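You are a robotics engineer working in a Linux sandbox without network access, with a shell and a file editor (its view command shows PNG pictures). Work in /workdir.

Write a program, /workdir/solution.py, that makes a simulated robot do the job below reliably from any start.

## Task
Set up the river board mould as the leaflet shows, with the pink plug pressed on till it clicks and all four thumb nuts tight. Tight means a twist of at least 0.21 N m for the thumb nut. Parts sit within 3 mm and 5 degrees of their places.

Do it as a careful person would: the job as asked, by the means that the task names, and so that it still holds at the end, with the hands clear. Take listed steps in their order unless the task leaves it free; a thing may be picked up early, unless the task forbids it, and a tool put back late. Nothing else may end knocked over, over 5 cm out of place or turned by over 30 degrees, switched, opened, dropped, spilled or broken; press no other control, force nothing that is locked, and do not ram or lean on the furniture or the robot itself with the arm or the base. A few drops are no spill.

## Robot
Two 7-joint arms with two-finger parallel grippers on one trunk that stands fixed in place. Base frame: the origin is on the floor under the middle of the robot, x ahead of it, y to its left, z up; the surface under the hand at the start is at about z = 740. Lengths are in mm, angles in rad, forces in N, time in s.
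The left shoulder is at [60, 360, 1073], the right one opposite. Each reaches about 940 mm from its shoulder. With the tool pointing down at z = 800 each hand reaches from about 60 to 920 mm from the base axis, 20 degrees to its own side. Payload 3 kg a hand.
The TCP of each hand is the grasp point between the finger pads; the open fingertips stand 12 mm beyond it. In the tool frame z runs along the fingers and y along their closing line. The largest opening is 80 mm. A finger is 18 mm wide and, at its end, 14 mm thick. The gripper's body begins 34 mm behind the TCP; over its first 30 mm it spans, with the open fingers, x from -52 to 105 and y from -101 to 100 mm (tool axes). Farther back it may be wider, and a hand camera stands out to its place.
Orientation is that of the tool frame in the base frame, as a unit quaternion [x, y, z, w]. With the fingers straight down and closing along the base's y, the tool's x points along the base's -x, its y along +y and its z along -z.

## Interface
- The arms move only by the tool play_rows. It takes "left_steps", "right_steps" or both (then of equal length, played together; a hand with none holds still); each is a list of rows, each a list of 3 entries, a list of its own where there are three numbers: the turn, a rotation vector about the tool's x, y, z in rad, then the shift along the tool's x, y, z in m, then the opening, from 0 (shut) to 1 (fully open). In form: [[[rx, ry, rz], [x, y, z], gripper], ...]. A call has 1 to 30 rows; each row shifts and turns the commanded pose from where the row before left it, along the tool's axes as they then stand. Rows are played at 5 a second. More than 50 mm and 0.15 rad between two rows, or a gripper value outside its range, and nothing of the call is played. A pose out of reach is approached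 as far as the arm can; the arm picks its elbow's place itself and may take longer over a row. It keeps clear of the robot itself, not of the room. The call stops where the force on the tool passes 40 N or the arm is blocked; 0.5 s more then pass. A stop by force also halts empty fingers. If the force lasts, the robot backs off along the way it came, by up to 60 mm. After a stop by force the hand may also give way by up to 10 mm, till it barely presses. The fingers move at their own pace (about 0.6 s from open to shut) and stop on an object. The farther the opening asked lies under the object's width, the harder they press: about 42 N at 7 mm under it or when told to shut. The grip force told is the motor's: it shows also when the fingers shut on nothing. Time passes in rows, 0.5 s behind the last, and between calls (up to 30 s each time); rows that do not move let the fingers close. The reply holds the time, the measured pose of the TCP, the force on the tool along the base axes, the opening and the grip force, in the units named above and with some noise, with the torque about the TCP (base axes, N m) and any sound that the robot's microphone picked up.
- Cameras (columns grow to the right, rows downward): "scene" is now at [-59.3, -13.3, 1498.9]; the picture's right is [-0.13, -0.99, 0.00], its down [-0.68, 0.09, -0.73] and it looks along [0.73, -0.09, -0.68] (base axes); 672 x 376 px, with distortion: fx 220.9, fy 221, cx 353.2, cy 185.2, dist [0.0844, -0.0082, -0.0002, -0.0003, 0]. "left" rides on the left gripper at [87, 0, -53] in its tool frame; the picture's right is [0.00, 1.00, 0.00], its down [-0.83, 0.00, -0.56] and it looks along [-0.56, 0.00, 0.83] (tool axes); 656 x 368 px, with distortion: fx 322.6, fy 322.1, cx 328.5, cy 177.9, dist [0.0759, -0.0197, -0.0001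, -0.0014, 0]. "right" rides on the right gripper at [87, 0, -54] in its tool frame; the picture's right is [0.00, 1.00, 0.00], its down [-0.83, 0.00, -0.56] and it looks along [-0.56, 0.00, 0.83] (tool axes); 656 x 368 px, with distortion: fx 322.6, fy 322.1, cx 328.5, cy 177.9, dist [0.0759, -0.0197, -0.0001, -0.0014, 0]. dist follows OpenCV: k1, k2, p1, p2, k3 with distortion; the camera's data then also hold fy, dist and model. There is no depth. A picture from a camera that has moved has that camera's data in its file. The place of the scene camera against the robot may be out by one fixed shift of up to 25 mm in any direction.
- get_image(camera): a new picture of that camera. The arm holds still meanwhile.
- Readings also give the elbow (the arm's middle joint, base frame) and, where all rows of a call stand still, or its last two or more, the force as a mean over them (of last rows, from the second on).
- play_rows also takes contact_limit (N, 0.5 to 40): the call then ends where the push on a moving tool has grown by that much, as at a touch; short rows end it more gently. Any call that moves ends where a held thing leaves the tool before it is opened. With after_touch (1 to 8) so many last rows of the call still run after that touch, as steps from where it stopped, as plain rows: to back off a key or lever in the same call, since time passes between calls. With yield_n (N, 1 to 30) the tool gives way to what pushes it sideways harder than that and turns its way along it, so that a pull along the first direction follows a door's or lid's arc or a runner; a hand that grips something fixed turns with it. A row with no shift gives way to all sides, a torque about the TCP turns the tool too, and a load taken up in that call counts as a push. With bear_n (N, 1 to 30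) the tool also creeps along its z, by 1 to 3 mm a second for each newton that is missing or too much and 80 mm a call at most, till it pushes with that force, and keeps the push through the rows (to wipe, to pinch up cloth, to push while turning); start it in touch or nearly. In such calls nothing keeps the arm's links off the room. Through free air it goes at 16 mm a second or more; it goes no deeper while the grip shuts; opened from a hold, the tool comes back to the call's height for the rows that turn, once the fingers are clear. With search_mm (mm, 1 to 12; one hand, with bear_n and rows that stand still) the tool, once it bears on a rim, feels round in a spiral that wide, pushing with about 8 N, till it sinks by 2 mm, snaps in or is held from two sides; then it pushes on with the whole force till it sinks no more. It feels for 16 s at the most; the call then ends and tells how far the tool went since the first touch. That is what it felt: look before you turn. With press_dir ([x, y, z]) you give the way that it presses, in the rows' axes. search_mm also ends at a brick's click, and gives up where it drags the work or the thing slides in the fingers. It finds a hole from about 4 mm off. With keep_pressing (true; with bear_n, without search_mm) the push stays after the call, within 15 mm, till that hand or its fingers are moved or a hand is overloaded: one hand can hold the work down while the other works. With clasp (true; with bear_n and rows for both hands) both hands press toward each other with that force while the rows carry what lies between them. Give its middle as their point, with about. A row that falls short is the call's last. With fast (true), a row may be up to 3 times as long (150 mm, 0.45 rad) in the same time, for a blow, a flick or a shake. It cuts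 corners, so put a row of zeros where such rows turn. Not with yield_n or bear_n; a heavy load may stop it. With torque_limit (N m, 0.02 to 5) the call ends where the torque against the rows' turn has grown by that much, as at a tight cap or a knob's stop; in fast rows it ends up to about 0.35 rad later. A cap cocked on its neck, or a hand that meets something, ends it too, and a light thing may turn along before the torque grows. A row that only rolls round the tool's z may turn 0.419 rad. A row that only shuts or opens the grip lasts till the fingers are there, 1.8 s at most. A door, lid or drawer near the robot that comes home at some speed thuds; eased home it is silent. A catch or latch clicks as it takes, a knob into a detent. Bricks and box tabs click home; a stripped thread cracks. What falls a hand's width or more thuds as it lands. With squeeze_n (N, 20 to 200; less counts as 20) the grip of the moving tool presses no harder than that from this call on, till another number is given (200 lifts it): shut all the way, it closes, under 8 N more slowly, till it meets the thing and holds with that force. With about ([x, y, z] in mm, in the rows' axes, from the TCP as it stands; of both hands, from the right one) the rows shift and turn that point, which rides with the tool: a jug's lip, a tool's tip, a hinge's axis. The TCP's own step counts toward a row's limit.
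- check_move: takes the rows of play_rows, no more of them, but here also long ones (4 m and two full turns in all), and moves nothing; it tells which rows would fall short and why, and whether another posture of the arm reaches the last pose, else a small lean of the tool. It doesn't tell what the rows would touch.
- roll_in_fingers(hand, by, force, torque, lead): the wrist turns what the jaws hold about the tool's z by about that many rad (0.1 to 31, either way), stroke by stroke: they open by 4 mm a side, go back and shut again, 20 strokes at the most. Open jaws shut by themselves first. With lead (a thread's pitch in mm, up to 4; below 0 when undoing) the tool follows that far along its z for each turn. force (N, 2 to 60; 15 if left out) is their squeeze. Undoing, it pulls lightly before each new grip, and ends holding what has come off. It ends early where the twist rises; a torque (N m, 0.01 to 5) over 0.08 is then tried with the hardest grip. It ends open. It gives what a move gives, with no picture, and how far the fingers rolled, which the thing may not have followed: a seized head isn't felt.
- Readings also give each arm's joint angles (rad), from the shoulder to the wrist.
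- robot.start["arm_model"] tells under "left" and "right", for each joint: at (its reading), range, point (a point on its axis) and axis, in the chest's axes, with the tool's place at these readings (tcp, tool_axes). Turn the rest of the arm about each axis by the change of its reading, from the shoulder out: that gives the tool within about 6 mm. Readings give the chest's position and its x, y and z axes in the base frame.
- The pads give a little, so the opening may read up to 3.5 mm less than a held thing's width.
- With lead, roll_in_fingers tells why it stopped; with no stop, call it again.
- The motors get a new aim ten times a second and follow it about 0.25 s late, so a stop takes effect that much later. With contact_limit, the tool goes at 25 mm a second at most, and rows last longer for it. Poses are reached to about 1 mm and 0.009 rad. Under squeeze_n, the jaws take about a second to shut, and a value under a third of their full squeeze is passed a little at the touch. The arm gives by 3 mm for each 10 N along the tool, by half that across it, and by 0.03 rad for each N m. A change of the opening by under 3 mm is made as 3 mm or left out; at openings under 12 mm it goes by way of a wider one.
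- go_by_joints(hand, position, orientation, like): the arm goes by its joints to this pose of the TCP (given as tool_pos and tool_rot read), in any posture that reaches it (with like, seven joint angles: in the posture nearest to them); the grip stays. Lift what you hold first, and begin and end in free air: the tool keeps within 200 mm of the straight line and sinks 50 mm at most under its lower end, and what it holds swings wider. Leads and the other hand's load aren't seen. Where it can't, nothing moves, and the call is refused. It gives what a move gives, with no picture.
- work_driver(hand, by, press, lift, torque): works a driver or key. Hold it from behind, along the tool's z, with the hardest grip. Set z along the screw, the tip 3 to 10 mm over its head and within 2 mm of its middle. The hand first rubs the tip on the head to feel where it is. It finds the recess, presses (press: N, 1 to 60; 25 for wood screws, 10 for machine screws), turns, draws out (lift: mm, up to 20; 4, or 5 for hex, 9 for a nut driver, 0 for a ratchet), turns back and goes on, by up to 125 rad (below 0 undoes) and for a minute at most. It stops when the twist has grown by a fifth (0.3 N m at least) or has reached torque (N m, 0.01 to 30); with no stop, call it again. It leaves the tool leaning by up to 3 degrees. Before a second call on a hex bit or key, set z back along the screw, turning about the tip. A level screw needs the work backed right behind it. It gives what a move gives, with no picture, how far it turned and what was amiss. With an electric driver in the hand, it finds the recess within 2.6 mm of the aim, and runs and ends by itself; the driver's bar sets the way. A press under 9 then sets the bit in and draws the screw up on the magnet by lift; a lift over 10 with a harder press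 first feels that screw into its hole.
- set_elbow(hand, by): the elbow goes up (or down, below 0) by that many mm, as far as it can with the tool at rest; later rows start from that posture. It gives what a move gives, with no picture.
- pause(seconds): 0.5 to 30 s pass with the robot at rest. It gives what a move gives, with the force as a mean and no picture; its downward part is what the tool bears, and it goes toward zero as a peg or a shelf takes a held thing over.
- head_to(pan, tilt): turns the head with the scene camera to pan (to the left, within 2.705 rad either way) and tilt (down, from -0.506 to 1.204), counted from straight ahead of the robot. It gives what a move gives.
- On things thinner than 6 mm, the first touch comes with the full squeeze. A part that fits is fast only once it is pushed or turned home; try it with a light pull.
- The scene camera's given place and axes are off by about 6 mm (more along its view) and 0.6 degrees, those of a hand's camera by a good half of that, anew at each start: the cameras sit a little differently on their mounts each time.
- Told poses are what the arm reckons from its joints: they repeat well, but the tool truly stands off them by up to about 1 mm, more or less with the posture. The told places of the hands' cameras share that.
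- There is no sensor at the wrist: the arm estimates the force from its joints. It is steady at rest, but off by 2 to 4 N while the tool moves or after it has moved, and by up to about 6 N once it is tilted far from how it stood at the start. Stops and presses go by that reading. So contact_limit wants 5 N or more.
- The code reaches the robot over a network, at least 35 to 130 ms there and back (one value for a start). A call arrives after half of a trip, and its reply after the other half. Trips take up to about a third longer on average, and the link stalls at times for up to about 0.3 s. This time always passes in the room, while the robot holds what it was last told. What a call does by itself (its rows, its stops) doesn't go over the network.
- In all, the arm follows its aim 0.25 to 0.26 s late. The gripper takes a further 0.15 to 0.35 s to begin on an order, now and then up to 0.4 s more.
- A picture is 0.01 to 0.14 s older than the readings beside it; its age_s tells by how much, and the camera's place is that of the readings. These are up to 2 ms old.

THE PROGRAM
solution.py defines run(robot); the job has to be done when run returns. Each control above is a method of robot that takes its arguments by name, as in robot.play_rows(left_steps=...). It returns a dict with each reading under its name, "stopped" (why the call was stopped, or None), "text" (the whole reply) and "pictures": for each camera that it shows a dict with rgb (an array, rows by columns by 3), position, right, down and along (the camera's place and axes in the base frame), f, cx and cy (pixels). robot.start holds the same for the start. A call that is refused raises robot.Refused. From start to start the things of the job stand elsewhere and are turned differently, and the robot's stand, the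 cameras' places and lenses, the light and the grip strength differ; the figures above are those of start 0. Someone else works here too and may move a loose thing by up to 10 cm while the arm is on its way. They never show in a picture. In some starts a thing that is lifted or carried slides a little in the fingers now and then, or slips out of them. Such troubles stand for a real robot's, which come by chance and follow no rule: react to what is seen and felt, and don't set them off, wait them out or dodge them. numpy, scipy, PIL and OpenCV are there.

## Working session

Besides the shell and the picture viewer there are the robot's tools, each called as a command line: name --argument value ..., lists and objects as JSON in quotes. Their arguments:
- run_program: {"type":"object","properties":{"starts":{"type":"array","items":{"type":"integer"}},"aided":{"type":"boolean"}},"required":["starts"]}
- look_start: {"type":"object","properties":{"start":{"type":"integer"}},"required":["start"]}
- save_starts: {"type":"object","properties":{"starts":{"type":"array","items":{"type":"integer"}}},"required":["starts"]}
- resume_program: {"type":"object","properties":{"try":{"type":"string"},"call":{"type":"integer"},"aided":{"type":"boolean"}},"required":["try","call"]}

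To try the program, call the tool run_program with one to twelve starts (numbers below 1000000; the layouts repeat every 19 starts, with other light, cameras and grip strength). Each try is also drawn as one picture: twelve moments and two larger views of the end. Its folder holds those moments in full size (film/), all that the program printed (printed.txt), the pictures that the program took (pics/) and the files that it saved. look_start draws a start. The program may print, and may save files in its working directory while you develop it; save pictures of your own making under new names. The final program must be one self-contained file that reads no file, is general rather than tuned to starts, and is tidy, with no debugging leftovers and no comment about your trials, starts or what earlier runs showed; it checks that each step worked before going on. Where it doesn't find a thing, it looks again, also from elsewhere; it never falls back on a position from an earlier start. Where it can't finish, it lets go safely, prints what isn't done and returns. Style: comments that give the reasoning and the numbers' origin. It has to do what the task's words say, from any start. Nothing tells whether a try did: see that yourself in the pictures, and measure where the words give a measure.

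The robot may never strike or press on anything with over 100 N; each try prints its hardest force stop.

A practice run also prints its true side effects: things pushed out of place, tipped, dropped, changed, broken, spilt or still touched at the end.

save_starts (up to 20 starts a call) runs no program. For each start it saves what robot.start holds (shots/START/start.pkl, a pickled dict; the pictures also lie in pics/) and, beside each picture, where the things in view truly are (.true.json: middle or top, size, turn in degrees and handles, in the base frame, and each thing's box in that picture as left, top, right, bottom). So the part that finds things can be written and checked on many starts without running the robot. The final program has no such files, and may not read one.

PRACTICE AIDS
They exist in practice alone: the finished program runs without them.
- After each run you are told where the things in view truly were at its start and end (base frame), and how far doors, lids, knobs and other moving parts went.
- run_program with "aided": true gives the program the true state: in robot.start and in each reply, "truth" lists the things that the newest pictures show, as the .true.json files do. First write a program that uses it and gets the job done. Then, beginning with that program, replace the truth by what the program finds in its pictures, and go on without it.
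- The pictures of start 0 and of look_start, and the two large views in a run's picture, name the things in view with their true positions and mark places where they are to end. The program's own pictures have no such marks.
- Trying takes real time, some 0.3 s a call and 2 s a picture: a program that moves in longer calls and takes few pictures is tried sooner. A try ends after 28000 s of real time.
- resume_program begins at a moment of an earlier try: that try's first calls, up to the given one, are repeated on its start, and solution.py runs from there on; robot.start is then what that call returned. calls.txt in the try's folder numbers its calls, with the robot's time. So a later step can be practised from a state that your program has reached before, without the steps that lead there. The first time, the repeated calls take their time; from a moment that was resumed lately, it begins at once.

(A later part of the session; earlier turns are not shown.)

```bash
cd /workdir && cat src/00_head.py src/10_geometry.py src/20_parts.py
```

```text
"""Sets up the river board mould as its leaflet shows."""

import copy
import functools
import itertools

import cv2
import numpy as np
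from numpy.linalg import norm
from scipy.optimize import linear_sum_assignment
from scipy.spatial.transform import Rotation

# ---------------------------------------------------------------- geometry
# Poses are 4 x 4 matrices; lengths are in mm and angles in rad.

DEG = np.pi / 180
UP = np.array([0.0, 0.0, 1.0])
FAR = 25.0                                  # distances between bodies are told up to this


def pose(rotation=np.eye(3), position=(0, 0, 0)):
    result = np.eye(4)
    result[:3, :3], result[:3, 3] = rotation, position
    return result


def shift(x, y, z):
    return pose(position=(x, y, z))


def turn(x, y, z):
    """The pose that turns by a rotation vector."""
    return pose(cv2.Rodrigues(np.array([x, y, z], float))[0])


def level(x, y, z, yaw=0.0):
    return shift(x, y, z) @ turn(0, 0, yaw)


def from_twist(twist):
    return shift(*twist[:3]) @ turn(*twist[3:])


def to_twist(frame):
    return np.r_[frame[:3, 3], Rotation.from_matrix(frame[:3, :3]).as_rotvec()]


def inverse(frame):
    return pose(frame[:3, :3].T, -frame[:3, :3].T @ frame[:3, 3])


def carry(frame, points):
    return np.asarray(points) @ frame[:3, :3].T + frame[:3, 3]


def yaw_of(frame):
    return np.arctan2(frame[1, 0] - frame[0, 1], frame[0, 0] + frame[1, 1])


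def lean_of(frame):
    return np.arccos(np.clip(frame[2, 2], -1, 1))


def wrap(angle, period=2 * np.pi):
    return (angle + period / 2) % period - period / 2


def dot(a, b):
    return np.sum(a * b, axis=-1)


def unit(vectors):
    return vectors / np.maximum(norm(vectors, axis=-1, keepdims=True), 1e-9)


def rectangle(x0, x1, y0, y1):
    return np.array([[x0, y0], [x1, y0], [x1, y1], [x0, y1]], float)


def circle(x, y, radius, count):
    angles = np.arange(count) * 2 * np.pi / count
    return np.c_[x + radius * np.cos(angles), y + radius * np.sin(angles)]


def along(a, b, step):
    """Points about a step apart between a and b, none at the corners themselves."""
    count = max(1, round(norm(b - a) / step))
    return a + np.outer((np.arange(count) + 0.5) / count, b - a)


class Shape:
    """A rigid body: the edges that a camera sees of it, and convex solids that fill it."""

    def __init__(self):
        # An edge sample: its place and direction, the normals of its two faces, the ways
        # across these faces, and how far the picture may differ from the model there.
        self.edges = np.zeros((0, 7, 3))
        self.rods = []                      # cylinders, whose outline depends on the view
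        self.solids = []                    # (normals, offsets): inside, normals . p < offsets
        self.bounds, self.radius = None, 0  # the box (in that form) and the ball round them all
        self.skin = np.zeros((0, 3))        # points round their sides, to test for room

    def add_edge(self, points, direction, normals, ways, slack=0.0):
        rest = np.array([direction, *normals, *ways, [slack, 0, 0]], float)
        rows = [np.vstack([point, rest]) for point in points]
        self.edges = np.concatenate([self.edges, rows])

    def outline(self, polygon, z0, z1, step=3.0, bottom=True):
        """The edges of an upright prism; the polygon runs anticlockwise."""
        ring = np.c_[polygon, np.zeros(len(polygon))]
        sides = np.roll(ring, -1, axis=0) - ring
        outward = unit(np.cross(sides, UP))
        rise, width = UP * (z1 - z0), np.ptp(polygon, axis=0).min()
        for i, (start, side, out) in enumerate(zip(ring, sides, outward)):
            points = along(start, start + side, step)
            self.add_edge(points + UP * z1, unit(side), (UP, out), (-out * width, -rise))
            if bottom:                      # the shadow under a thing blurs its lower edge
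                self.add_edge(points + UP * z0, unit(side), (-UP, out), (-out * width, rise), 0.5)
            if np.cross(unit(sides[i - 1]), unit(side))[2] > 0.7:
                self.add_edge(along(start + UP * z0, start + UP * z1, step), UP,
                              (outward[i - 1], out), (-sides[i - 1], side))
        return self

    def fill(self, polygon, z0, z1, upper=None):
        """A convex solid that hides things and takes up room; it tapers to an upper polygon."""
        low, high = (np.c_[ring, np.full(len(ring), z)] for ring, z in
                     ((polygon, z0), (polygon if upper is None else upper, z1)))
        outward = unit(np.cross(np.roll(low, -1, axis=0) - low, high - low))
        self.solids.append((np.vstack([outward, UP, -UP]), np.r_[dot(outward, low), z1, -z0]))
        for ring in np.linspace(low, high, 2 + int((z1 - z0) / 6)):
            rim = [along(a, b, 6) for a, b in zip(ring, np.roll(ring, -1, axis=0))]
            self.skin = np.vstack([self.skin, ring, *rim])
        axes = np.vstack([np.eye(3), -np.eye(3)])
        self.bounds = axes, (self.skin @ axes.T).max(axis=0)
        self.radius = norm(self.skin, axis=1).max()
        return self

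    def box(self, length, width, z0, z1, bottom=True):
        polygon = rectangle(-length / 2, length / 2, -width / 2, width / 2)
        return self.outline(polygon, z0, z1, bottom=bottom).fill(polygon, z0, z1)

    def rod(self, x, y, radius, z0, z1, top=True, bottom=True, slack=0.0):
        count, rise = max(12, int(3.5 * radius)), UP * (z1 - z0)
        for out in np.c_[circle(0, 0, 1, count), np.zeros(count)]:
            point, direction, across = out * radius + [x, y, 0], np.cross(UP, out), -out * radius
            if top:
                self.add_edge([point + UP * z1], direction, (UP, out), (across, -rise), slack)
            if bottom:
                self.add_edge([point + UP * z0], direction, (-UP, out), (across, rise), 0.5)
        self.rods.append((x, y, radius, z0, z1, slack))
        return self.fill(circle(x, y, radius, 12), z0, z1)

    def hole(self, x, y, radius, z, facing=UP):
        for out in np.c_[circle(0, 0, 1, 16), np.zeros(16)]:
            self.add_edge([out * radius + [x, y, z]], np.cross(UP, out),
                          (facing, facing), (out * 2 * radius, -out * 2 * radius))
        return self

    def seen_from(self, eye):
        """The edge samples that face an eye (given in the body's own frame)."""
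        sight = unit(eye - self.edges[:, 0])
        facing = dot(self.edges[:, 2:4], sight[:, None])
        samples = [self.edges[facing.max(axis=1) > 0.03]]
        for x, y, radius, z0, z1, slack in self.rods:
            distance = np.hypot(eye[0] - x, eye[1] - y)
            for side in (-1, 1) if distance > 1.5 * radius else ():
                angle = np.arctan2(eye[1] - y, eye[0] - x) + side * np.arccos(radius / distance)
                out = np.array([np.cos(angle), np.sin(angle), 0])
                foot, toward = out * radius + [x, y, 0], side * np.cross(out, UP)
                rest = [UP, toward, -toward, -2 * radius * out, -2 * radius * out, [slack, 0, 0]]
                samples.append([[point, *rest] for point in
                                along(foot + UP * (z0 + 0.5), foot + UP * (z1 - 0.5), 2.0)])
        return np.concatenate(samples)

    def hides(self, eye, points, margin):
        """Which points lie behind the body, grown by a margin, as seen from the eye."""
        def crossed(rays, normals, offsets):
            rate, room = rays @ normals.T, offsets + margin - normals @ eye
            cut = room / np.where(abs(rate) < 1e-9, 1e-9, rate)
            enter = np.where(rate < -1e-9, cut, 0).max(axis=1)
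            return enter < np.minimum(np.where(rate > -1e-9, cut, 1).min(axis=1), 1)

        hidden = crossed(points - eye, *self.bounds)
        if hidden.any():
            rays = points[hidden] - eye
            hidden[hidden] = np.any([crossed(rays, *solid) for solid in self.solids], axis=0)
        return hidden

    def distance(self, points):
        """About how far the nearest of the points is from the body; below 0 inside it."""
        normals, offsets = self.bounds
        points = points[(points @ normals.T - offsets).max(axis=1) < FAR]
        return min([FAR] + [(points @ normals.T - offsets).max(axis=1).min()
                            for normals, offsets in self.solids if len(points)])
# ---------------------------------------------------------------- the kit
# Sizes were measured in close pictures of the parts. A part's frame lies in the middle of its
# underside, with x along it. The mould's frame lies under the middle of its base, on the mat:
# x runs from the side marked FRONT to the back, y to the left.

PLATE, WALL_TOP, BAR_TOP, STUD_TOP = 20.0, 56.0, 66.0, 81.0     # heights over the mat
STUDS = [(x, y) for y in (55, -55) for x in (-67, 67)]
PIN = (0, -90)
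TIP = 12.0                                  # the fingertips stand this far beyond the TCP
# The slabs' widths, every 6 mm along them.
MAPLE_WIDTHS = [37.9, 37.4, 36.4, 35.2, 33.6, 31.9, 30.4, 29.5, 29.0, 29.4, 30.1, 31.4, 32.8,
                34.0, 35.0, 35.6, 36.0, 36.1, 36.1, 36.4, 37.0, 37.9, 39.0, 40.3, 41.4, 42.2,
                42.4, 41.9, 40.9, 39.4, 37.7, 36.1, 34.7, 33.6, 33.2, 33.0, 33.0]
WALNUT_WIDTHS = [33.2, 32.4, 31.7, 31.4, 31.6, 31.8, 31.9, 31.9, 31.7, 31.3, 30.8, 30.3, 30.3,
                 30.7, 31.7, 33.1, 34.8, 36.7, 38.6, 39.9, 40.7, 40.8, 40.5, 39.9, 39.1, 38.4,
                 38.1, 38.0, 38.2, 38.2, 38.2, 37.9, 37.1, 35.9, 34.2, 32.5, 31.0]


def base_shape():
    """A plate on low feet. Of a stud's chamfered end only the far rim shows as a sharp edge."""
    shape = Shape().box(160, 280, 3.3, PLATE)
    for x, y in STUDS:
        shape.rod(x, y, 3, PLATE, STUD_TOP - 1, top=False, bottom=False)
        for out in np.c_[circle(0, 0, 1, 24), np.zeros(24)]:
            shape.add_edge([3 * out + [x, y, STUD_TOP - 0.9]], np.cross(UP, out), (-out, -out),
                           (-6 * out, -6 * out), 0.15)
    return shape.rod(*PIN, 4, PLATE, PLATE + 9, top=False, bottom=False)


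def long_wall_shape():
    """Its two grooves face +y."""
    near, far = 109.2, 122.8
    half = [(140, -10), (140, 10), (far, 10), (far, 4), (near, 4), (near, 10)]
    shape = Shape().outline(np.array(half + [(-x, y) for x, y in half[::-1]]), 0, 36)
    for x0, x1, y1 in (-140, 140, 4), (-140, -far, 10), (-near, near, 10), (far, 140, 10):
        shape.fill(rectangle(x0, x1, -10, y1), 0, 36)
    return shape.hole(-55, 0, 3.75, 36).hole(55, 0, 3.75, 36)


def slab_shape(widths, side):
    """Its wavy edge faces +y (side 1) or -y (side -1)."""
    x, half = np.linspace(-108, 108, len(widths)), max(widths) / 2
    wave = np.c_[x, side * (np.array(widths) - half)]
    polygon = np.vstack([[(-108, -side * half), (108, -side * half)], wave[::-1]])
    shape = Shape().outline(polygon[::side], 0, 20)
    for i in range(0, len(x) - 1, 3):
        piece = np.array([(x[i], -side * half), (x[i + 3], -side * half), wave[i + 3], wave[i]])
        shape.fill(piece[::side], 0, 20)
    return shape


def end_wall_shape():
    """Its edges are rounded, which makes it look a little smaller and blurs them."""
    shape = Shape().outline(rectangle(-61.8, 61.8, -5.85, 5.85), 0.2, 35.8)
    shape.edges[:, 6, 0] = 0.3
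    return shape.fill(rectangle(-62, 62, -6, 6), 0, 36)


def press_block_shape():
    """A bridge on two feet."""
    shape = Shape().outline(rectangle(-53, 53, -12, 12), 0, 16, bottom=False)
    for x0, x1, z0 in (-53, 53, 6), (-53, -29, 0), (29, 53, 0):
        shape.fill(rectangle(x0, x1, -12, 12), z0, 16)
    return shape


def nut_shape():
    """A knurled wheel on a narrow boss."""
    shape = Shape().rod(0, 0, 13.7, 5, 16, slack=0.25).hole(0, 0, 3.1, 16)
    return shape.fill(circle(0, 0, 7, 12), 0, 5)


def finger_shape(gap, blur=0.0):
    """Both fingers in the tool frame: they thicken from 14 mm at the tips to 26 mm at the roots."""
    shape = Shape()
    for side in (-1, 1):
        root, tip = (rectangle(-half - blur, half + blur,
                               *sorted(side * (gap / 2 + y) for y in (-blur, thickness + blur)))
                     for half, thickness in ((10.5, 28), (9, 14.5)))
        shape.fill(root, -34, TIP + blur, tip)
    return shape


@functools.lru_cache(maxsize=None)
def hand_shape(gap):
    """The fingers, the gripper's body, the block on its one side and the camera with its strut."""
    shape = finger_shape(gap)
    for x0, x1, half, z in ((-21, 21, 101, -34), (-52, 0, 17, -46), (72, 106, 17, -44),
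                            (0, 75, 17, -60)):
        shape.fill(rectangle(x0, x1, -half, half), -85, z)
    return shape


class Kind:
    """A kind of part.

    The period is the turn after which it looks the same (0: any turn). The tips are the heights
    on it down to which the fingertips may reach, the best one first.
    """

    def __init__(self, name, shape, period, tips=()):
        self.name, self.shape, self.period, self.tips = name, shape, period, tips
        self.size = np.ptp(shape.skin, axis=0)
        self.turns = [turn(0, 0, yaw) for yaw in np.arange(0, 2 * np.pi - 1e-6, period or 15 * DEG)]


class Thing:
    def __init__(self, kind, frame):
        self.kind, self.shape, self.pose = kind, kind.shape, frame

    def moved(self, motion):
        return Thing(self.kind, motion @ self.pose)

    def distance(self, shape, frame):
        """About how far it is from another body; below 0 where the two overlap."""
        between = inverse(self.pose) @ frame
        if norm(between[:3, 3]) > self.shape.radius + shape.radius + FAR:
            return FAR
        return min(self.shape.distance(carry(between, shape.skin)),
                   shape.distance(carry(inverse(between), self.shape.skin)))


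BASE = Kind("mould base", base_shape(), 2 * np.pi)
PLUG = Kind("plug", Shape().rod(0, 0, 9, 0, 40, slack=0.2), 0, (20, 25))
WALNUT = Kind("walnut slab", slab_shape(WALNUT_WIDTHS, 1), 2 * np.pi, (7, 9))
MAPLE = Kind("maple slab", slab_shape(MAPLE_WIDTHS, -1), 2 * np.pi, (7, 9))
LONG_WALL = Kind("long wall", long_wall_shape(), 2 * np.pi, (23, 25.5))
END_WALL = Kind("end wall", end_wall_shape(), np.pi, (23, 25.5))
BLOCK = Kind("press block", press_block_shape(), np.pi, (4, 6))
BAR = Kind("clamp bar", Shape().box(164, 24, 0, 10).hole(-67, 0, 4, 10).hole(67, 0, 4, 10),
           np.pi, (2, 4))
WASHER = Kind("washer", Shape().rod(0, 0, 9, 0, 3).hole(0, 0, 3.3, 3), 0, (-3, 0.4))
NUT = Kind("thumb nut", nut_shape(), 0, (4, 6))
STICK = Kind("stick", Shape().box(36, 8, 0, 8), np.pi)
```

```bash
cd /workdir && cat src/30_vision.py src/40_arm.py
```

```text
# ---------------------------------------------------------------- seeing
# Things are measured by fitting their models to the edges in the hand cameras' pictures.

class View:
    """A hand camera's picture with the tool pose at which it was taken."""

    def __init__(self, arm, picture):
        self.arm, self.tool, self.fingers = arm, arm.tool, finger_shape(round(arm.gap), 1.0)
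        self.focal = np.array([picture["f"], picture["fy"]])
        self.centre = np.array([picture["cx"], picture["cy"]])
        self.lens = picture["dist"]
        self.image = cv2.GaussianBlur(picture["rgb"].astype(np.float32), (0, 0), 0.7)
        self.size = np.array(self.image.shape[1::-1])
        self.nudge = np.eye(4)              # this posture's own error, where it is known

    @property
    def camera(self):
        return self.tool @ self.nudge @ self.arm.mount

    def project(self, points):
        """Pixels of points in the base frame; far off the picture for those it cannot show."""
        local = carry(inverse(self.camera), points)
        depth = np.maximum(local[..., 2], 1.0)
        x, y = np.clip(local[..., 0] / depth, -1.5, 1.5), np.clip(local[..., 1] / depth, -1.5, 1.5)
        k1, k2, p1, p2, k3 = self.lens
        r2 = x * x + y * y
        gain = 1 + r2 * (k1 + r2 * (k2 + r2 * k3))
        bent = np.stack([x * gain + 2 * p1 * x * y + p2 * (r2 + 2 * x * x),
                         y * gain + 2 * p2 * x * y + p1 * (r2 + 2 * y * y)], axis=-1)
        return bent * self.focal + self.centre

    def contains(self, pixels, border=5):
        return np.all((pixels > border) & (pixels < self.size - border), axis=-1)

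    def sample(self, pixels, image=None):
        pixels = pixels.astype(np.float32)
        return cv2.remap(self.image if image is None else image, pixels[..., 0], pixels[..., 1],
                         cv2.INTER_LINEAR, borderMode=cv2.BORDER_REPLICATE)

    def shows(self, points, thing, others):
        """Which points on a thing are not hidden by itself, the fingers or other things."""
        eye = self.camera[:3, 3]
        into = inverse(thing.pose)
        shown = ~thing.shape.hides(carry(into, eye), carry(into, points), -0.4)
        # An edge close beside another thing's outline is as good as hidden, but one that only
        # touches that thing is not: so the others are grown and the points drawn toward the eye.
        drawn = points + 3 * unit(eye - points)
        for shape, frame in [(self.fingers, self.tool)] + [
                (other.shape, other.pose) for other in others if other is not thing]:
            into = inverse(frame)
            shown &= ~shape.hides(carry(into, eye), carry(into, drawn), 0.6)
        return shown


class Profiles:
    """The picture's edge strength across each visible edge sample of a thing."""

    STEP = 0.5                              # px between the values of a profile
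    FAINT = 7.0                             # grey levels a px; the grain stays under that

    def __init__(self, view, thing, others, reach):
        eye = view.camera[:3, 3]
        edges = thing.shape.seen_from(carry(inverse(thing.pose), eye))
        edges = edges[view.contains(view.project(carry(thing.pose, edges[:, 0])))]
        points, vectors = carry(thing.pose, edges[:, 0]), edges[:, 1:6] @ thing.pose[:3, :3].T
        pixels = view.project(points)
        tangent = unit(view.project(points + 0.1 * vectors[:, 0]) - pixels)
        normal = tangent[:, ::-1] * [1, -1]
        keep = view.shows(points, thing, others)
        for face in (1, 2):                 # the two edges of a face seen edge on run together
            width = abs(dot(view.project(points + vectors[:, face + 2]) - pixels, normal))
            keep &= (width > 3) | (width < 0.7) | (dot(vectors[:, face], eye - points) < 0)
        edges, points, pixels, tangent, normal = (
            values[keep] for values in (edges, points, pixels, tangent, normal))
        self.count, self.points, self.local = len(points), points, edges[:, 0]
        # px across the edge for a mm of shift along each base axis, and for a twist of the thing
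        self.rate = np.stack([dot(view.project(points + 0.05 * axis) - pixels, normal) / 0.05
                              for axis in np.eye(3)], axis=-1)
        self.jacobian = self.twist_rate(thing.pose)
        self.slack = edges[:, 6, 0] * norm(self.rate, axis=1)
        half = int(reach / self.STEP) + 2
        self.offsets = np.arange(-half, half + 1) * self.STEP
        self.strength = np.zeros((self.count, len(self.offsets)), np.float32)
        if self.count:
            line = pixels[:, None] + normal[:, None] * self.offsets[:, None]
            colours = sum(view.sample(line + k * tangent[:, None]) for k in (-1, 0, 1)) / 3
            self.strength[:, 1:-1] = norm(colours[:, 2:] - colours[:, :-2], axis=2)

    def twist_rate(self, frame):
        """px across each edge for a twist of the thing in the axes of a frame."""
        rate = self.rate @ frame[:3, :3]
        return np.c_[rate, np.cross(carry(inverse(frame), self.points), rate)]

    def peaks(self):
        """From 0 to 1 at each peak of the strength: a strong edge counts little more than a fair one."""
        strength = self.strength
        top = (strength >= np.roll(strength, 1, 1)) & (strength >= np.roll(strength, -1, 1))
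        return top * strength ** 2 / (strength ** 2 + (1.5 * self.FAINT) ** 2)

    def nearest(self, width):
        """The offset in px of the best edge near each sample, and its weight in a fit."""
        merit = self.peaks() * np.sqrt(self.strength) * np.exp(-0.5 * (self.offsets / width) ** 2)
        rows, best = np.arange(self.count), merit[:, 2:-2].argmax(axis=1) + 2
        before, peak, after = (self.strength[rows, best + k] for k in (-1, 0, 1))
        bend = np.minimum(before - 2 * peak + after, -1e-3)
        offset = self.offsets[best] + self.STEP * np.clip(0.5 * (before - after) / bend, -1, 1)
        variance = 0.3 ** 2 + self.slack ** 2 + (0.6 * self.FAINT / (peak + 0.1)) ** 2
        weight = (merit[rows, best] > 0) / variance / (1 + (offset / width) ** 2 / variance) ** 2
        self.found = (peak > 0.7 * self.FAINT) & (abs(offset) < 1.2 + self.slack)
        return offset, weight / 4           # neighbouring samples share their errors


def best_twist(profiles, spread):
    """The twist, within the spread, that lays the most edge samples on edges."""
    jacobian = np.vstack([p.jacobian for p in profiles]) * spread / Profiles.STEP
    peaks = np.vstack([p.peaks() for p in profiles]).astype(np.float32)
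    rows, middle = np.arange(len(peaks)), peaks.shape[1] // 2
    # Samples of a kind that is rare (the ends of a long part) count for more than the many others.
    share = dot(jacobian @ np.linalg.inv(jacobian.T @ jacobian + np.eye(6)), jacobian)
    weight = np.sqrt(share) / np.sqrt(share).sum()

    def scores(trials, blur):
        kernel = np.exp(-0.5 * (np.arange(-12, 13) * Profiles.STEP / blur) ** 2)
        spreaded = np.max([np.roll(peaks, k - 12, 1) * v for k, v in enumerate(kernel)], axis=0)
        columns = np.clip(np.rint(trials @ jacobian.T).astype(int) + middle, 0, 2 * middle)
        return spreaded[rows, columns] @ weight - 0.004 * dot(trials, trials)

    random = np.random.default_rng(0)
    trials = np.vstack([np.zeros(6), random.normal(size=(2500, 6)) * 1.2])
    for blur, keep in ((2.0, 60), (1.4, 30), (1.0, 15), (0.8, 1)):
        best = trials[np.argsort(-scores(trials, blur))[:keep]]
        scatter = np.linalg.inv(jacobian.T @ jacobian / len(rows) / (3 * blur) ** 2 + 3 * np.eye(6))
        trials = np.vstack([best, best[random.integers(keep, size=1200)]
                            + random.multivariate_normal(np.zeros(6), scatter, 1200)])
    return best[0] * spread


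class Fit:
    """The motion that lays the edges of a rigid group of things on those in some views.

    The spread says how far off their poses may be: shifts and turns along the axes of the frame
    (the first thing's, if none is given). The support is the share of the model's edges that the
    pictures then show, and the doubt is how far off the fit may still be along these axes.
    """

    def __init__(self, group, views, others, spread, frame=None):
        spread = np.asarray(spread, float)
        frame = group[0].pose if frame is None else frame
        others = [other for other in others if other not in group]
        twist, self.support, self.count, self.doubt = np.zeros(6), 0.0, 0, spread

        def measure(reach):
            trial = [thing.moved(frame @ from_twist(twist) @ inverse(frame)) for thing in group]
            profiles = [Profiles(view, thing, trial + others, reach)
                        for view in views for thing in trial]
            for p in profiles:
                p.jacobian = p.twist_rate(frame @ from_twist(twist))
            return [p for p in profiles if p.count]

        profiles = measure(1)
        if profiles:
            wander = max(norm(p.jacobian * spread, axis=1).max() for p in profiles)
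            twist = best_twist(measure(min(3 * wander + 6, 60)), spread)
        for width in (2.0, 1.5, 1.2, 1.0):
            profiles = measure(3)
            if not profiles:
                break
            offset, weight = np.hstack([p.nearest(width) for p in profiles])
            jacobian = np.vstack([p.jacobian for p in profiles])
            covariance = np.linalg.inv(jacobian.T * weight @ jacobian + np.diag(spread ** -2))
            twist = twist + covariance @ (jacobian.T @ (weight * offset) - twist / spread ** 2)
            found = np.hstack([p.found for p in profiles])
            sharp = np.hstack([1 / (1 + 2 * p.slack) for p in profiles])
            self.support, self.count = found @ sharp / sharp.sum(), len(found)
            self.doubt = np.sqrt(np.diag(covariance))
        self.twist, self.motion = twist, frame @ from_twist(twist) @ inverse(frame)
        self.pose = self.motion @ group[0].pose


def calibrate(views, things, widths):
    """Finds how the cameras sit on the hands, together with the poses of things that lie flat.

    From differently turned views the things agree only if the mounts are right. Each view may be
    off by the arm's own error in that posture; the things share one error in height.
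    """
    arms = list(dict.fromkeys(view.arm for view in views))
    blocks = arms + views + things + ["height"]
    spread = np.array([[4, 4, 4, DEG, DEG, DEG]] * len(arms)
                      + [[0.4, 0.4, 0.4, 0.08 * DEG, 0.08 * DEG, 0.08 * DEG]] * len(views)
                      + [[10, 10, 0.1, 1e-4, 1e-4, 5 * DEG]] * len(things)
                      + [[1e-3, 1e-3, 10, 1e-5, 1e-5, 1e-5]])
    state = np.zeros((len(blocks), 6))
    state[:len(arms + views)] = ([to_twist(inverse(MOUNT) @ arm.mount) for arm in arms]
                                 + [to_twist(view.nudge) for view in views])
    first = [thing.pose for thing in things]
    for width in widths:
        matrix, vector = np.diag(spread.ravel() ** -2), -(state / spread ** 2).ravel()
        for view, thing in itertools.product(views, things):
            guess = thing.pose
            if width > 3:                   # far off as yet: let this view find the thing by itself
                thing.pose = Fit([thing], [view], things, [5, 5, 4, 1e-3, 1e-3, DEG]).pose
            p = Profiles(view, thing, things, 3)
            if p.count:
                offset, weight = p.nearest(min(width, 2))
                offset += dot(p.rate, p.points - carry(guess, p.local))
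                jacobian = np.c_[-p.twist_rate(view.camera), -p.twist_rate(view.tool),
                                 p.jacobian, p.twist_rate(np.eye(4))]
                index = np.hstack([6 * blocks.index(block) + np.arange(6)
                                   for block in (view.arm, view, thing, "height")])
                matrix[np.ix_(index, index)] += jacobian.T * weight @ jacobian
                vector[index] += jacobian.T @ (weight * offset)
            thing.pose = guess
        state += np.linalg.solve(matrix, vector).reshape(-1, 6)
        for arm in arms:
            arm.mount = MOUNT @ from_twist(state[blocks.index(arm)])
        for view in views:
            view.nudge = from_twist(state[blocks.index(view)])
        for thing, frame in zip(things, first):
            thing.pose = shift(0, 0, state[-1, 2]) @ frame @ from_twist(state[blocks.index(thing)])
# ---------------------------------------------------------------- the arms

DOWN = pose(np.diag([-1.0, 1.0, -1.0]))     # fingers down, closing along y
FULL_OPENING = 80.0
ROW_MM, ROW_RAD = 40.0, 0.13                # under the 50 mm and 0.15 rad that a row may have
SETTLE_ROWS = 2                             # with a call's last 0.5 s, time to come to rest
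STRETCH = 709.0                             # shoulder to wrist; the arm gives up at 715
# The hand camera as the robot's description gives it: right, down, along and place.
MOUNT = pose(Rotation.from_matrix([[0, -0.827, -0.562], [1, 0, 0], [0, -0.562, 0.827]])
             .as_matrix(), (86.6, 0, -53.3))


class Trouble(Exception):
    """A step that could not be done."""


def upright(position, yaw, tilt=0.0):
    """A tool pose; a tilt above 0 lifts the camera and makes it look more steeply down."""
    return level(*position, yaw) @ turn(0, tilt, 0) @ DOWN


class Arm:
    def __init__(self, robot, name):
        self.robot, self.name = robot, name
        self.side = 1 if name == "left" else -1
        model, chest = robot.start["arm_model"][name], robot.start["chest position"]
        self.shoulder = np.add(chest, model["point"][1])
        wrist = np.array(model["tool_axes"]) @ np.subtract(model["point"][5], model["tcp"])
        self.wrist_out, self.wrist_back = norm(wrist[:2]), -wrist[2]
        # The last joint reads 0 with the camera toward the shoulder; the arms are mirrored.
        self.roll_range = sorted(self.side * np.array(model["range"][6]))
        self.mount = MOUNT
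        self.read(robot.start)
        self.aim = self.tool                # rows count from the commanded pose, so track it
        self.opening = min(self.gap, FULL_OPENING)
        self.home = upright(self.shoulder + [380, 90 * self.side, -40], 0)

    def read(self, reply):
        rotation = Rotation.from_quat(reply[self.name + "_tool_rot"]).as_matrix()
        self.tool = pose(rotation, reply[self.name + "_tool_pos"])
        self.gap = reply[self.name + "_finger_gap"]
        self.force = np.array(reply[self.name + "_force"])
        self.reply = reply
        return reply

    # -- reach

    def posture(self, tools):
        """How far the wrist is from the shoulder, and the last joint's angle, at tool poses."""
        x, y, z = np.einsum("...ij,...i->j...", tools[..., :3, :3], self.shoulder - tools[..., :3, 3])
        middle = np.mean(self.roll_range)
        return (np.hypot(np.hypot(x, y) - self.wrist_out, z + self.wrist_back),
                middle + wrap(np.arctan2(y, x) - middle))

    def strain(self, tools):
        """0 for an easy pose, rising to 1 at the limits of reach; above 1 is out of reach."""
        stretch, roll = self.posture(tools)
        spare = np.minimum(roll - self.roll_range[0], self.roll_range[1] - roll)
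        return np.max([0 * roll, 1 + (stretch - STRETCH) / 25, 1 + (5 - spare / DEG) / 15], axis=0)

    def heading(self, tool):
        """The tool's yaw, unwound the way that the last joint has to go, and its tilt."""
        toward = tool[:2, 3] - self.shoulder[:2]
        natural = np.arctan2(toward[1], toward[0]) + self.posture(tool)[1]
        yaw = natural + wrap(yaw_of(tool @ DOWN) - natural)
        return np.r_[yaw, to_twist(turn(0, 0, -yaw) @ tool @ DOWN)[3:5]]

    def line(self, start, goal, step=ROW_MM):
        """Poses from start to goal, one for each row. A thing that is held level stays level."""
        a, b = (np.r_[frame[:3, 3], self.heading(frame)] for frame in (start, goal))
        count = int(np.ceil(max(norm((b - a)[:3]) / step, norm((b - a)[3:]) / ROW_RAD, 1e-6)))
        return [level(*p[:4]) @ turn(p[4], p[5], 0) @ DOWN
                for p in np.linspace(a, b, count + 1)[1:]]

    # -- moves

    def play(self, poses, **options):
        """Plays one row for each pose and tells why they were stopped, if they were."""
        for first in range(0, len(poses), 30):
            rows, start = [], self.aim
            for frame in poses[first:first + 30]:
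                twist = to_twist(inverse(self.aim) @ frame)
                rows.append([twist[3:].tolist(), (twist[:3] / 1000).tolist(),
                             float(self.opening / FULL_OPENING)])
                self.aim = frame
            reply = self.read(self.robot.play_rows(**{self.name + "_steps": rows}, **options))
            stopped = reply["stopped"]
            if stopped and "on the row's line" in stopped:
                way = unit(self.aim[:3, 3] - start[:3, 3])
                self.aim = shift(*way * dot(way, self.tool[:3, 3] - start[:3, 3])) @ start
            elif stopped or "bear_n" in options:
                self.aim = self.tool
            if stopped and "left the tool" in stopped:
                raise Trouble(f"the part slipped out of the {self.name} hand")
            if stopped:
                return stopped
        return None

    def glide(self, *goals, step=ROW_MM, settle=SETTLE_ROWS, **options):
        """Goes through the goals in straight lines and comes to rest at the last."""
        poses = [self.aim]
        for goal in goals:
            poses += self.line(poses[-1], goal, step)
        return self.play(poses[1:] + poses[-1:] * settle, **options)

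    def move(self, *goals, step=ROW_MM, exact=False):
        """A move through free air, corrected by the pose that the arm then tells.

        The joints stick and slip, so half a millimetre is as exact as it gets.
        """
        stopped = self.glide(*goals, step=step)
        for _ in range(4):
            miss = to_twist(inverse(goals[-1]) @ self.tool)
            if stopped or (norm(miss[:2]) < (0.5 if exact else 2) and abs(miss[2]) < 2
                           and norm(miss[3:]) < (0.25 if exact else 0.6) * DEG):
                break
            self.aim = self.tool
            stopped = self.glide(goals[-1], step=step)
        if stopped or norm(self.tool[:3, 3] - goals[-1][:3, 3]) > 3.5:
            raise Trouble(f"the {self.name} hand did not get where it should: {stopped}")

    def rest(self, seconds=0.5):
        self.read(self.robot.pause(seconds=seconds))

    def grip(self, opening, **options):
        self.opening = float(np.clip(opening, 0, FULL_OPENING))
        return self.play([self.aim] * 3, **options)

    def viewpoint(self, point, distance, yaw, tilt):
        """The tool pose whose camera looks at a point from a distance."""
        tool = upright((0, 0, 0), yaw, tilt)
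        return shift(*(point - carry(tool @ self.mount, [0, 0, distance]))) @ tool

    def look(self):
        self.view = View(self, self.robot.get_image(camera=self.name)["pictures"][self.name])
        return self.view
```

```bash
cd /workdir && cat src/50_plan.py src/70_job.py
```

```text
# ---------------------------------------------------------------- choosing a grip

ROOM = 1.5                                  # the least room between the hand and anything
TAKING, LEAVING = 10.0, 6.0                 # the opening beyond a part's width
TILTS = np.arange(-25, 31, 5) * DEG


class Hold:
    """A way to hold a part from above, across its width.

    The hand may tilt about its closing line, which reaches farther; it grips less well then.
    """

    def __init__(self, kind, x, tip, tilt, yaw):
        def span(half):
            return kind.shape.skin[abs(kind.shape.skin[:, 0] - x) < half, 1]

        self.width, contact = np.ptp(span(9)), (max(tip, 0) + kind.size[2]) / 2
        centre = (x, (span(9).min() + span(9).max()) / 2, contact)
        self.tool = upright(centre, yaw, tilt) @ shift(0, 0, (contact - tip) / np.cos(tilt) - TIP)
        # Where the fingertips reach under the part, it is let go that much over its place.
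        self.drop = max(0.0, 9 * abs(np.sin(tilt)) - tip + ROOM + 0.6)
        slant = self.width - np.ptp(span(3.5))          # of a slab's wavy edge under the pad
        self.cost = abs(x) / 40 + abs(tilt) / (15 * DEG) + abs(tip - kind.tips[0]) / 6 + slant / 3


@functools.lru_cache(maxsize=None)
def holds(kind):
    offsets = np.arange(-40, 41, 5) if kind.period else [0]
    yaws = (0, np.pi) if kind.period > np.pi else (0,)
    return [Hold(kind, *values) for values in itertools.product(offsets, kind.tips, TILTS, yaws)]


def has_room(tool, opening, things):
    hand = hand_shape(round(opening))
    nearest_first = sorted(things, key=lambda thing: norm(thing.pose[:3, 3] - tool[:3, 3]))
    return all(thing.distance(hand, tool) > ROOM for thing in nearest_first)


class Move:
    """One arm's way to take a part from where it lies to a goal: the tool's poses at both ends."""

    def __init__(self, cost, arm, hold, take, leave):
        self.cost, self.arm, self.hold, self.take, self.leave = cost, arm, hold, take, leave


def best_move(arms, thing, goal, others, height):
    """The easiest move of a thing to a goal, carried at a height, or None if no hand can make it."""
    kind, options = thing.kind, []
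    for arm in arms:
        ends = []
        for frame in (thing.pose, goal):
            tools = np.array([frame @ spin for spin in kind.turns]) @ np.array(
                [shift(0, 0, hold.drop * (frame is goal)) @ hold.tool
                 for hold in holds(kind)])[:, None]
            raised = tools.copy()
            raised[..., 2, 3] = height
            strain = np.maximum(arm.strain(tools), arm.strain(raised))
            costs = np.where(strain < 1, 1.5 * strain + 0.05 * abs(arm.posture(tools)[1]), np.inf)
            ends.append([[(cost[i], tool[i]) for i in np.argsort(cost) if cost[i] < np.inf]
                         for cost, tool in zip(costs, tools)])
        options += [(hold.cost + takes[0][0] + leaves[0][0], arm, hold, takes, leaves)
                    for hold, takes, leaves in zip(holds(kind), *ends) if takes and leaves]

    def first_free(poses, opening, itself):
        return next((tool for _, tool in poses if has_room(tool, opening, others + [itself])), None)

    for cost, arm, hold, takes, leaves in sorted(options, key=lambda option: option[0]):
        leave = first_free(leaves, hold.width + LEAVING, Thing(kind, goal))
        take = None if leave is None else first_free(takes, hold.width + TAKING, thing)
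        if take is not None:
            return Move(cost, arm, hold, take, leave)
    return None
# ---------------------------------------------------------------- the job

QUARTER = np.pi / 2
SLAB_EDGE = 55.2            # the leaflet draws it at 56; this leaves the walls room to go down
# The leaflet's steps: the part, its places in the mould's frame, and the height at which it
# first meets the pin, stud or groove that guides it.
STEPS = [
    (PLUG, [level(*PIN, PLATE)], PLATE + 10),
    (WALNUT, [level(max(WALNUT_WIDTHS) / 2 - SLAB_EDGE, 0, PLATE, -QUARTER)], PLATE),
    (MAPLE, [level(SLAB_EDGE - max(MAPLE_WIDTHS) / 2, 0, PLATE, -QUARTER)], PLATE),
    (LONG_WALL, [level(-67, 0, PLATE, -QUARTER), level(67, 0, PLATE, QUARTER)], STUD_TOP),
    (END_WALL, [level(0, y, PLATE) for y in (116, -116)], WALL_TOP),
    (BLOCK, [level(0, y, PLATE + 20) for y in (55, -55)], WALL_TOP),
    (BAR, [level(0, y, WALL_TOP) for y in (55, -55)], STUD_TOP),
    (WASHER, [level(x, y, BAR_TOP) for x, y in STUDS], STUD_TOP),
    (NUT, [level(x, y, BAR_TOP + 3) for x, y in STUDS], STUD_TOP),
]
CARRY = 135.0               # the TCP over the mat: a held wall then clears the studs by 15 mm


def lying(kind, mm, degrees):
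    """The spread of a thing that lies flat at a known height."""
    return [mm, mm, 0.6, 0.05 * DEG, 0.05 * DEG, degrees * DEG if kind.period else 1e-6]


class Job:
    def __init__(self, robot):
        self.robot = robot
        self.arms = [Arm(robot, name) for name in ("right", "left")]
        self.mould = []     # the base, then the parts that are in their places
        self.loose = []     # the parts that still lie about
        self.fixed = []     # what else the hands have to keep off

    @property
    def frame(self):
        return self.mould[0].pose

    def around(self, thing=None):
        return [other for other in self.mould + self.loose + self.fixed if other is not thing]

    def raised(self, tool):
        return shift(0, 0, self.frame[2, 3] + CARRY - tool[2, 3]) @ tool

    def make_way(self, arm):
        for other in self.arms:
            if other is not arm and not np.allclose(other.aim, other.home, atol=2):
                other.move(other.home)

    def take(self, thing, move):
        """Grips a loose thing and lifts it; returns its pose in the tool frame."""
        arm, grasp = move.arm, inverse(thing.pose) @ move.take
        self.make_way(arm)
        arm.opening = move.hold.width + TAKING
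        for near in (False, True):
            tool = thing.pose @ grasp
            arm.move(shift(0, 0, 28) @ tool if near else self.raised(tool))
            fit = Fit([thing], [arm.look()], self.around(), lying(thing.kind, 1.5 if near else 4, 1))
            if fit.support < 0.6:
                raise Trouble(f"the {thing.kind.name} is not where it was")
            thing.pose = fit.pose
        if arm.glide(thing.pose @ grasp, step=4, contact_limit=10):
            raise Trouble(f"the fingers met something beside the {thing.kind.name}")
        arm.grip(0)
        if not -4.5 < arm.gap - move.hold.width < 2:
            raise Trouble(f"the fingers missed the {thing.kind.name}")
        held = inverse(arm.tool) @ thing.pose
        lifted = shift(0, 0, 40) @ arm.aim
        arm.play(arm.line(arm.aim, lifted, 8) + arm.line(lifted, self.raised(lifted), 20) + [self.raised(lifted)] * 2)
        return self.in_hand(arm, thing, held, arm.look(), first=True)

    def in_hand(self, arm, thing, held, view, first=False):
        turned = 1 if thing.kind.period else 1e-6
        thing.pose = arm.tool @ held
        across = 1.0 if first else 0.2
        still = Fit([thing], [view], [], [0.2, 0.8 * across, 0.2, 0.3 * DEG, 0.15 * DEG, across * turned * DEG], arm.tool)
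        slid = Fit([thing], [view], [], [3, 0.8 * across, 2.5, 0.3 * DEG, 3 * DEG, across * turned * DEG], arm.tool)
        fit = slid if slid.support > still.support + 0.2 else still
        if fit is slid: note('SLID')
        thing.pose = fit.pose
        return inverse(arm.tool) @ fit.pose

    def find_mould(self, views, near):
        """Moves the mould to where some views show it, judged near one pose on it."""
        fit = Fit(self.mould[:1], views, self.around(), [1.5, 1.5, 0.5, 0.03 * DEG, 0.03 * DEG, 0.4 * DEG], near)
        for thing in self.mould:
            thing.pose = fit.motion @ thing.pose

    def sight(self, arm, thing, held, tool, view):
        """A pose near the tool's from which the held thing hides least of the base."""
        def doubt(offset):
            trial = copy.copy(view)
            trial.tool = self.raised(tool @ shift(*offset, 0))
            hiding = self.around(thing) + [Thing(thing.kind, trial.tool @ held)]
            if arm.strain(trial.tool) >= 1:
                return np.inf
            rate = Profiles(trial, self.mould[0], hiding, 1).twist_rate(tool @ held)
            weights = np.array([1, 1, 0, 0, 0, norm(thing.kind.size[:2]) ** 2 / 4])
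            prior = np.diag(np.array([2, 2, 0.5, 1e-3, 1e-3, 0.01]) ** -2)
            return weights @ np.diag(np.linalg.inv(rate.T @ rate + prior))

        offsets = itertools.product((0, 35), (-50, 0, 50))
        return self.raised(tool @ shift(*min(offsets, key=doubt), 0))

    def aim_at(self, arm, thing, held, place, rise):
        """Brings the held thing just over its place; returns the tool pose that seats it."""
        def tool():
            return self.frame @ place @ inverse(held)

        arm.move(self.raised(arm.aim), self.sight(arm, thing, held, tool(), arm.view))
        views = [arm.look()]
        held = self.in_hand(arm, thing, held, views[0])
        self.find_mould(views, self.frame @ place)
        arm.move(self.raised(tool()), shift(0, 0, rise + 9) @ tool())
        views.append(arm.look())
        held = self.in_hand(arm, thing, held, views[1])
        self.find_mould(views, self.frame @ place)
        return tool(), held

    def lower(self, arm, tool, rise, beyond):
        """Lowers the hand to a pose and a little beyond, or till it touches; tells how far it stays above."""
        arm.move(shift(0, 0, rise + 3.5) @ tool, exact=True)
        note('hover', off(arm, tool))
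        entered, end = shift(0, 0, max(rise - 4, -beyond)) @ tool, shift(0, 0, -beyond) @ tool
        stopped = arm.play(arm.line(arm.aim, entered, 1.5) + arm.line(entered, end, 3) + [end], contact_limit=8)
        note('lower', bool(stopped), off(arm, tool))
        for _ in range(2):
            above = arm.tool[2, 3] - tool[2, 3]
            if stopped and 1.5 < above < rise - 3:
                arm.aim = arm.tool
                stopped = arm.glide(shift(0, 0, -above - beyond) @ arm.aim, step=2.5, contact_limit=10)
                note('relaxed', bool(stopped), off(arm, tool))
        return arm.tool[2, 3] - tool[2, 3]

    def leave(self, arm, opening):
        arm.grip(opening)
        clear = shift(0, 0, 20) @ arm.aim
        arm.play(arm.line(arm.aim, clear, 10) + arm.line(clear, self.raised(clear)) + [self.raised(clear)] * 2)

    def check(self, arm, thing, place):
        view = arm.look()
        thing.pose = self.frame @ place
        self.find_mould([view], self.frame @ place)
        thing.pose = self.frame @ place
        spread = [1.5, 1.5, 0.3, 0.1 * DEG, 0.1 * DEG, DEG if thing.kind.period else 1e-6]
        fit = Fit([thing], [view], self.around(), spread)
        thing.pose = fit.pose
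        note("check", fit.support, fit.twist / [1,1,1,DEG,DEG,DEG])
        self.loose.remove(thing)
        self.mould.append(thing)

    def choose(self, kind, places):
        parts = [thing for thing in self.loose if thing.kind is kind]
        moves = [[best_move(self.arms, thing, self.frame @ place, self.around(thing),
                            self.frame[2, 3] + CARRY) for place in places] for thing in parts]
        costs = np.array([[move.cost if move else 10 for move in row] for row in moves])
        i, j = min(zip(*linear_sum_assignment(costs)), key=lambda pair: costs[pair])
        return parts[i], j, moves[i][j]
```

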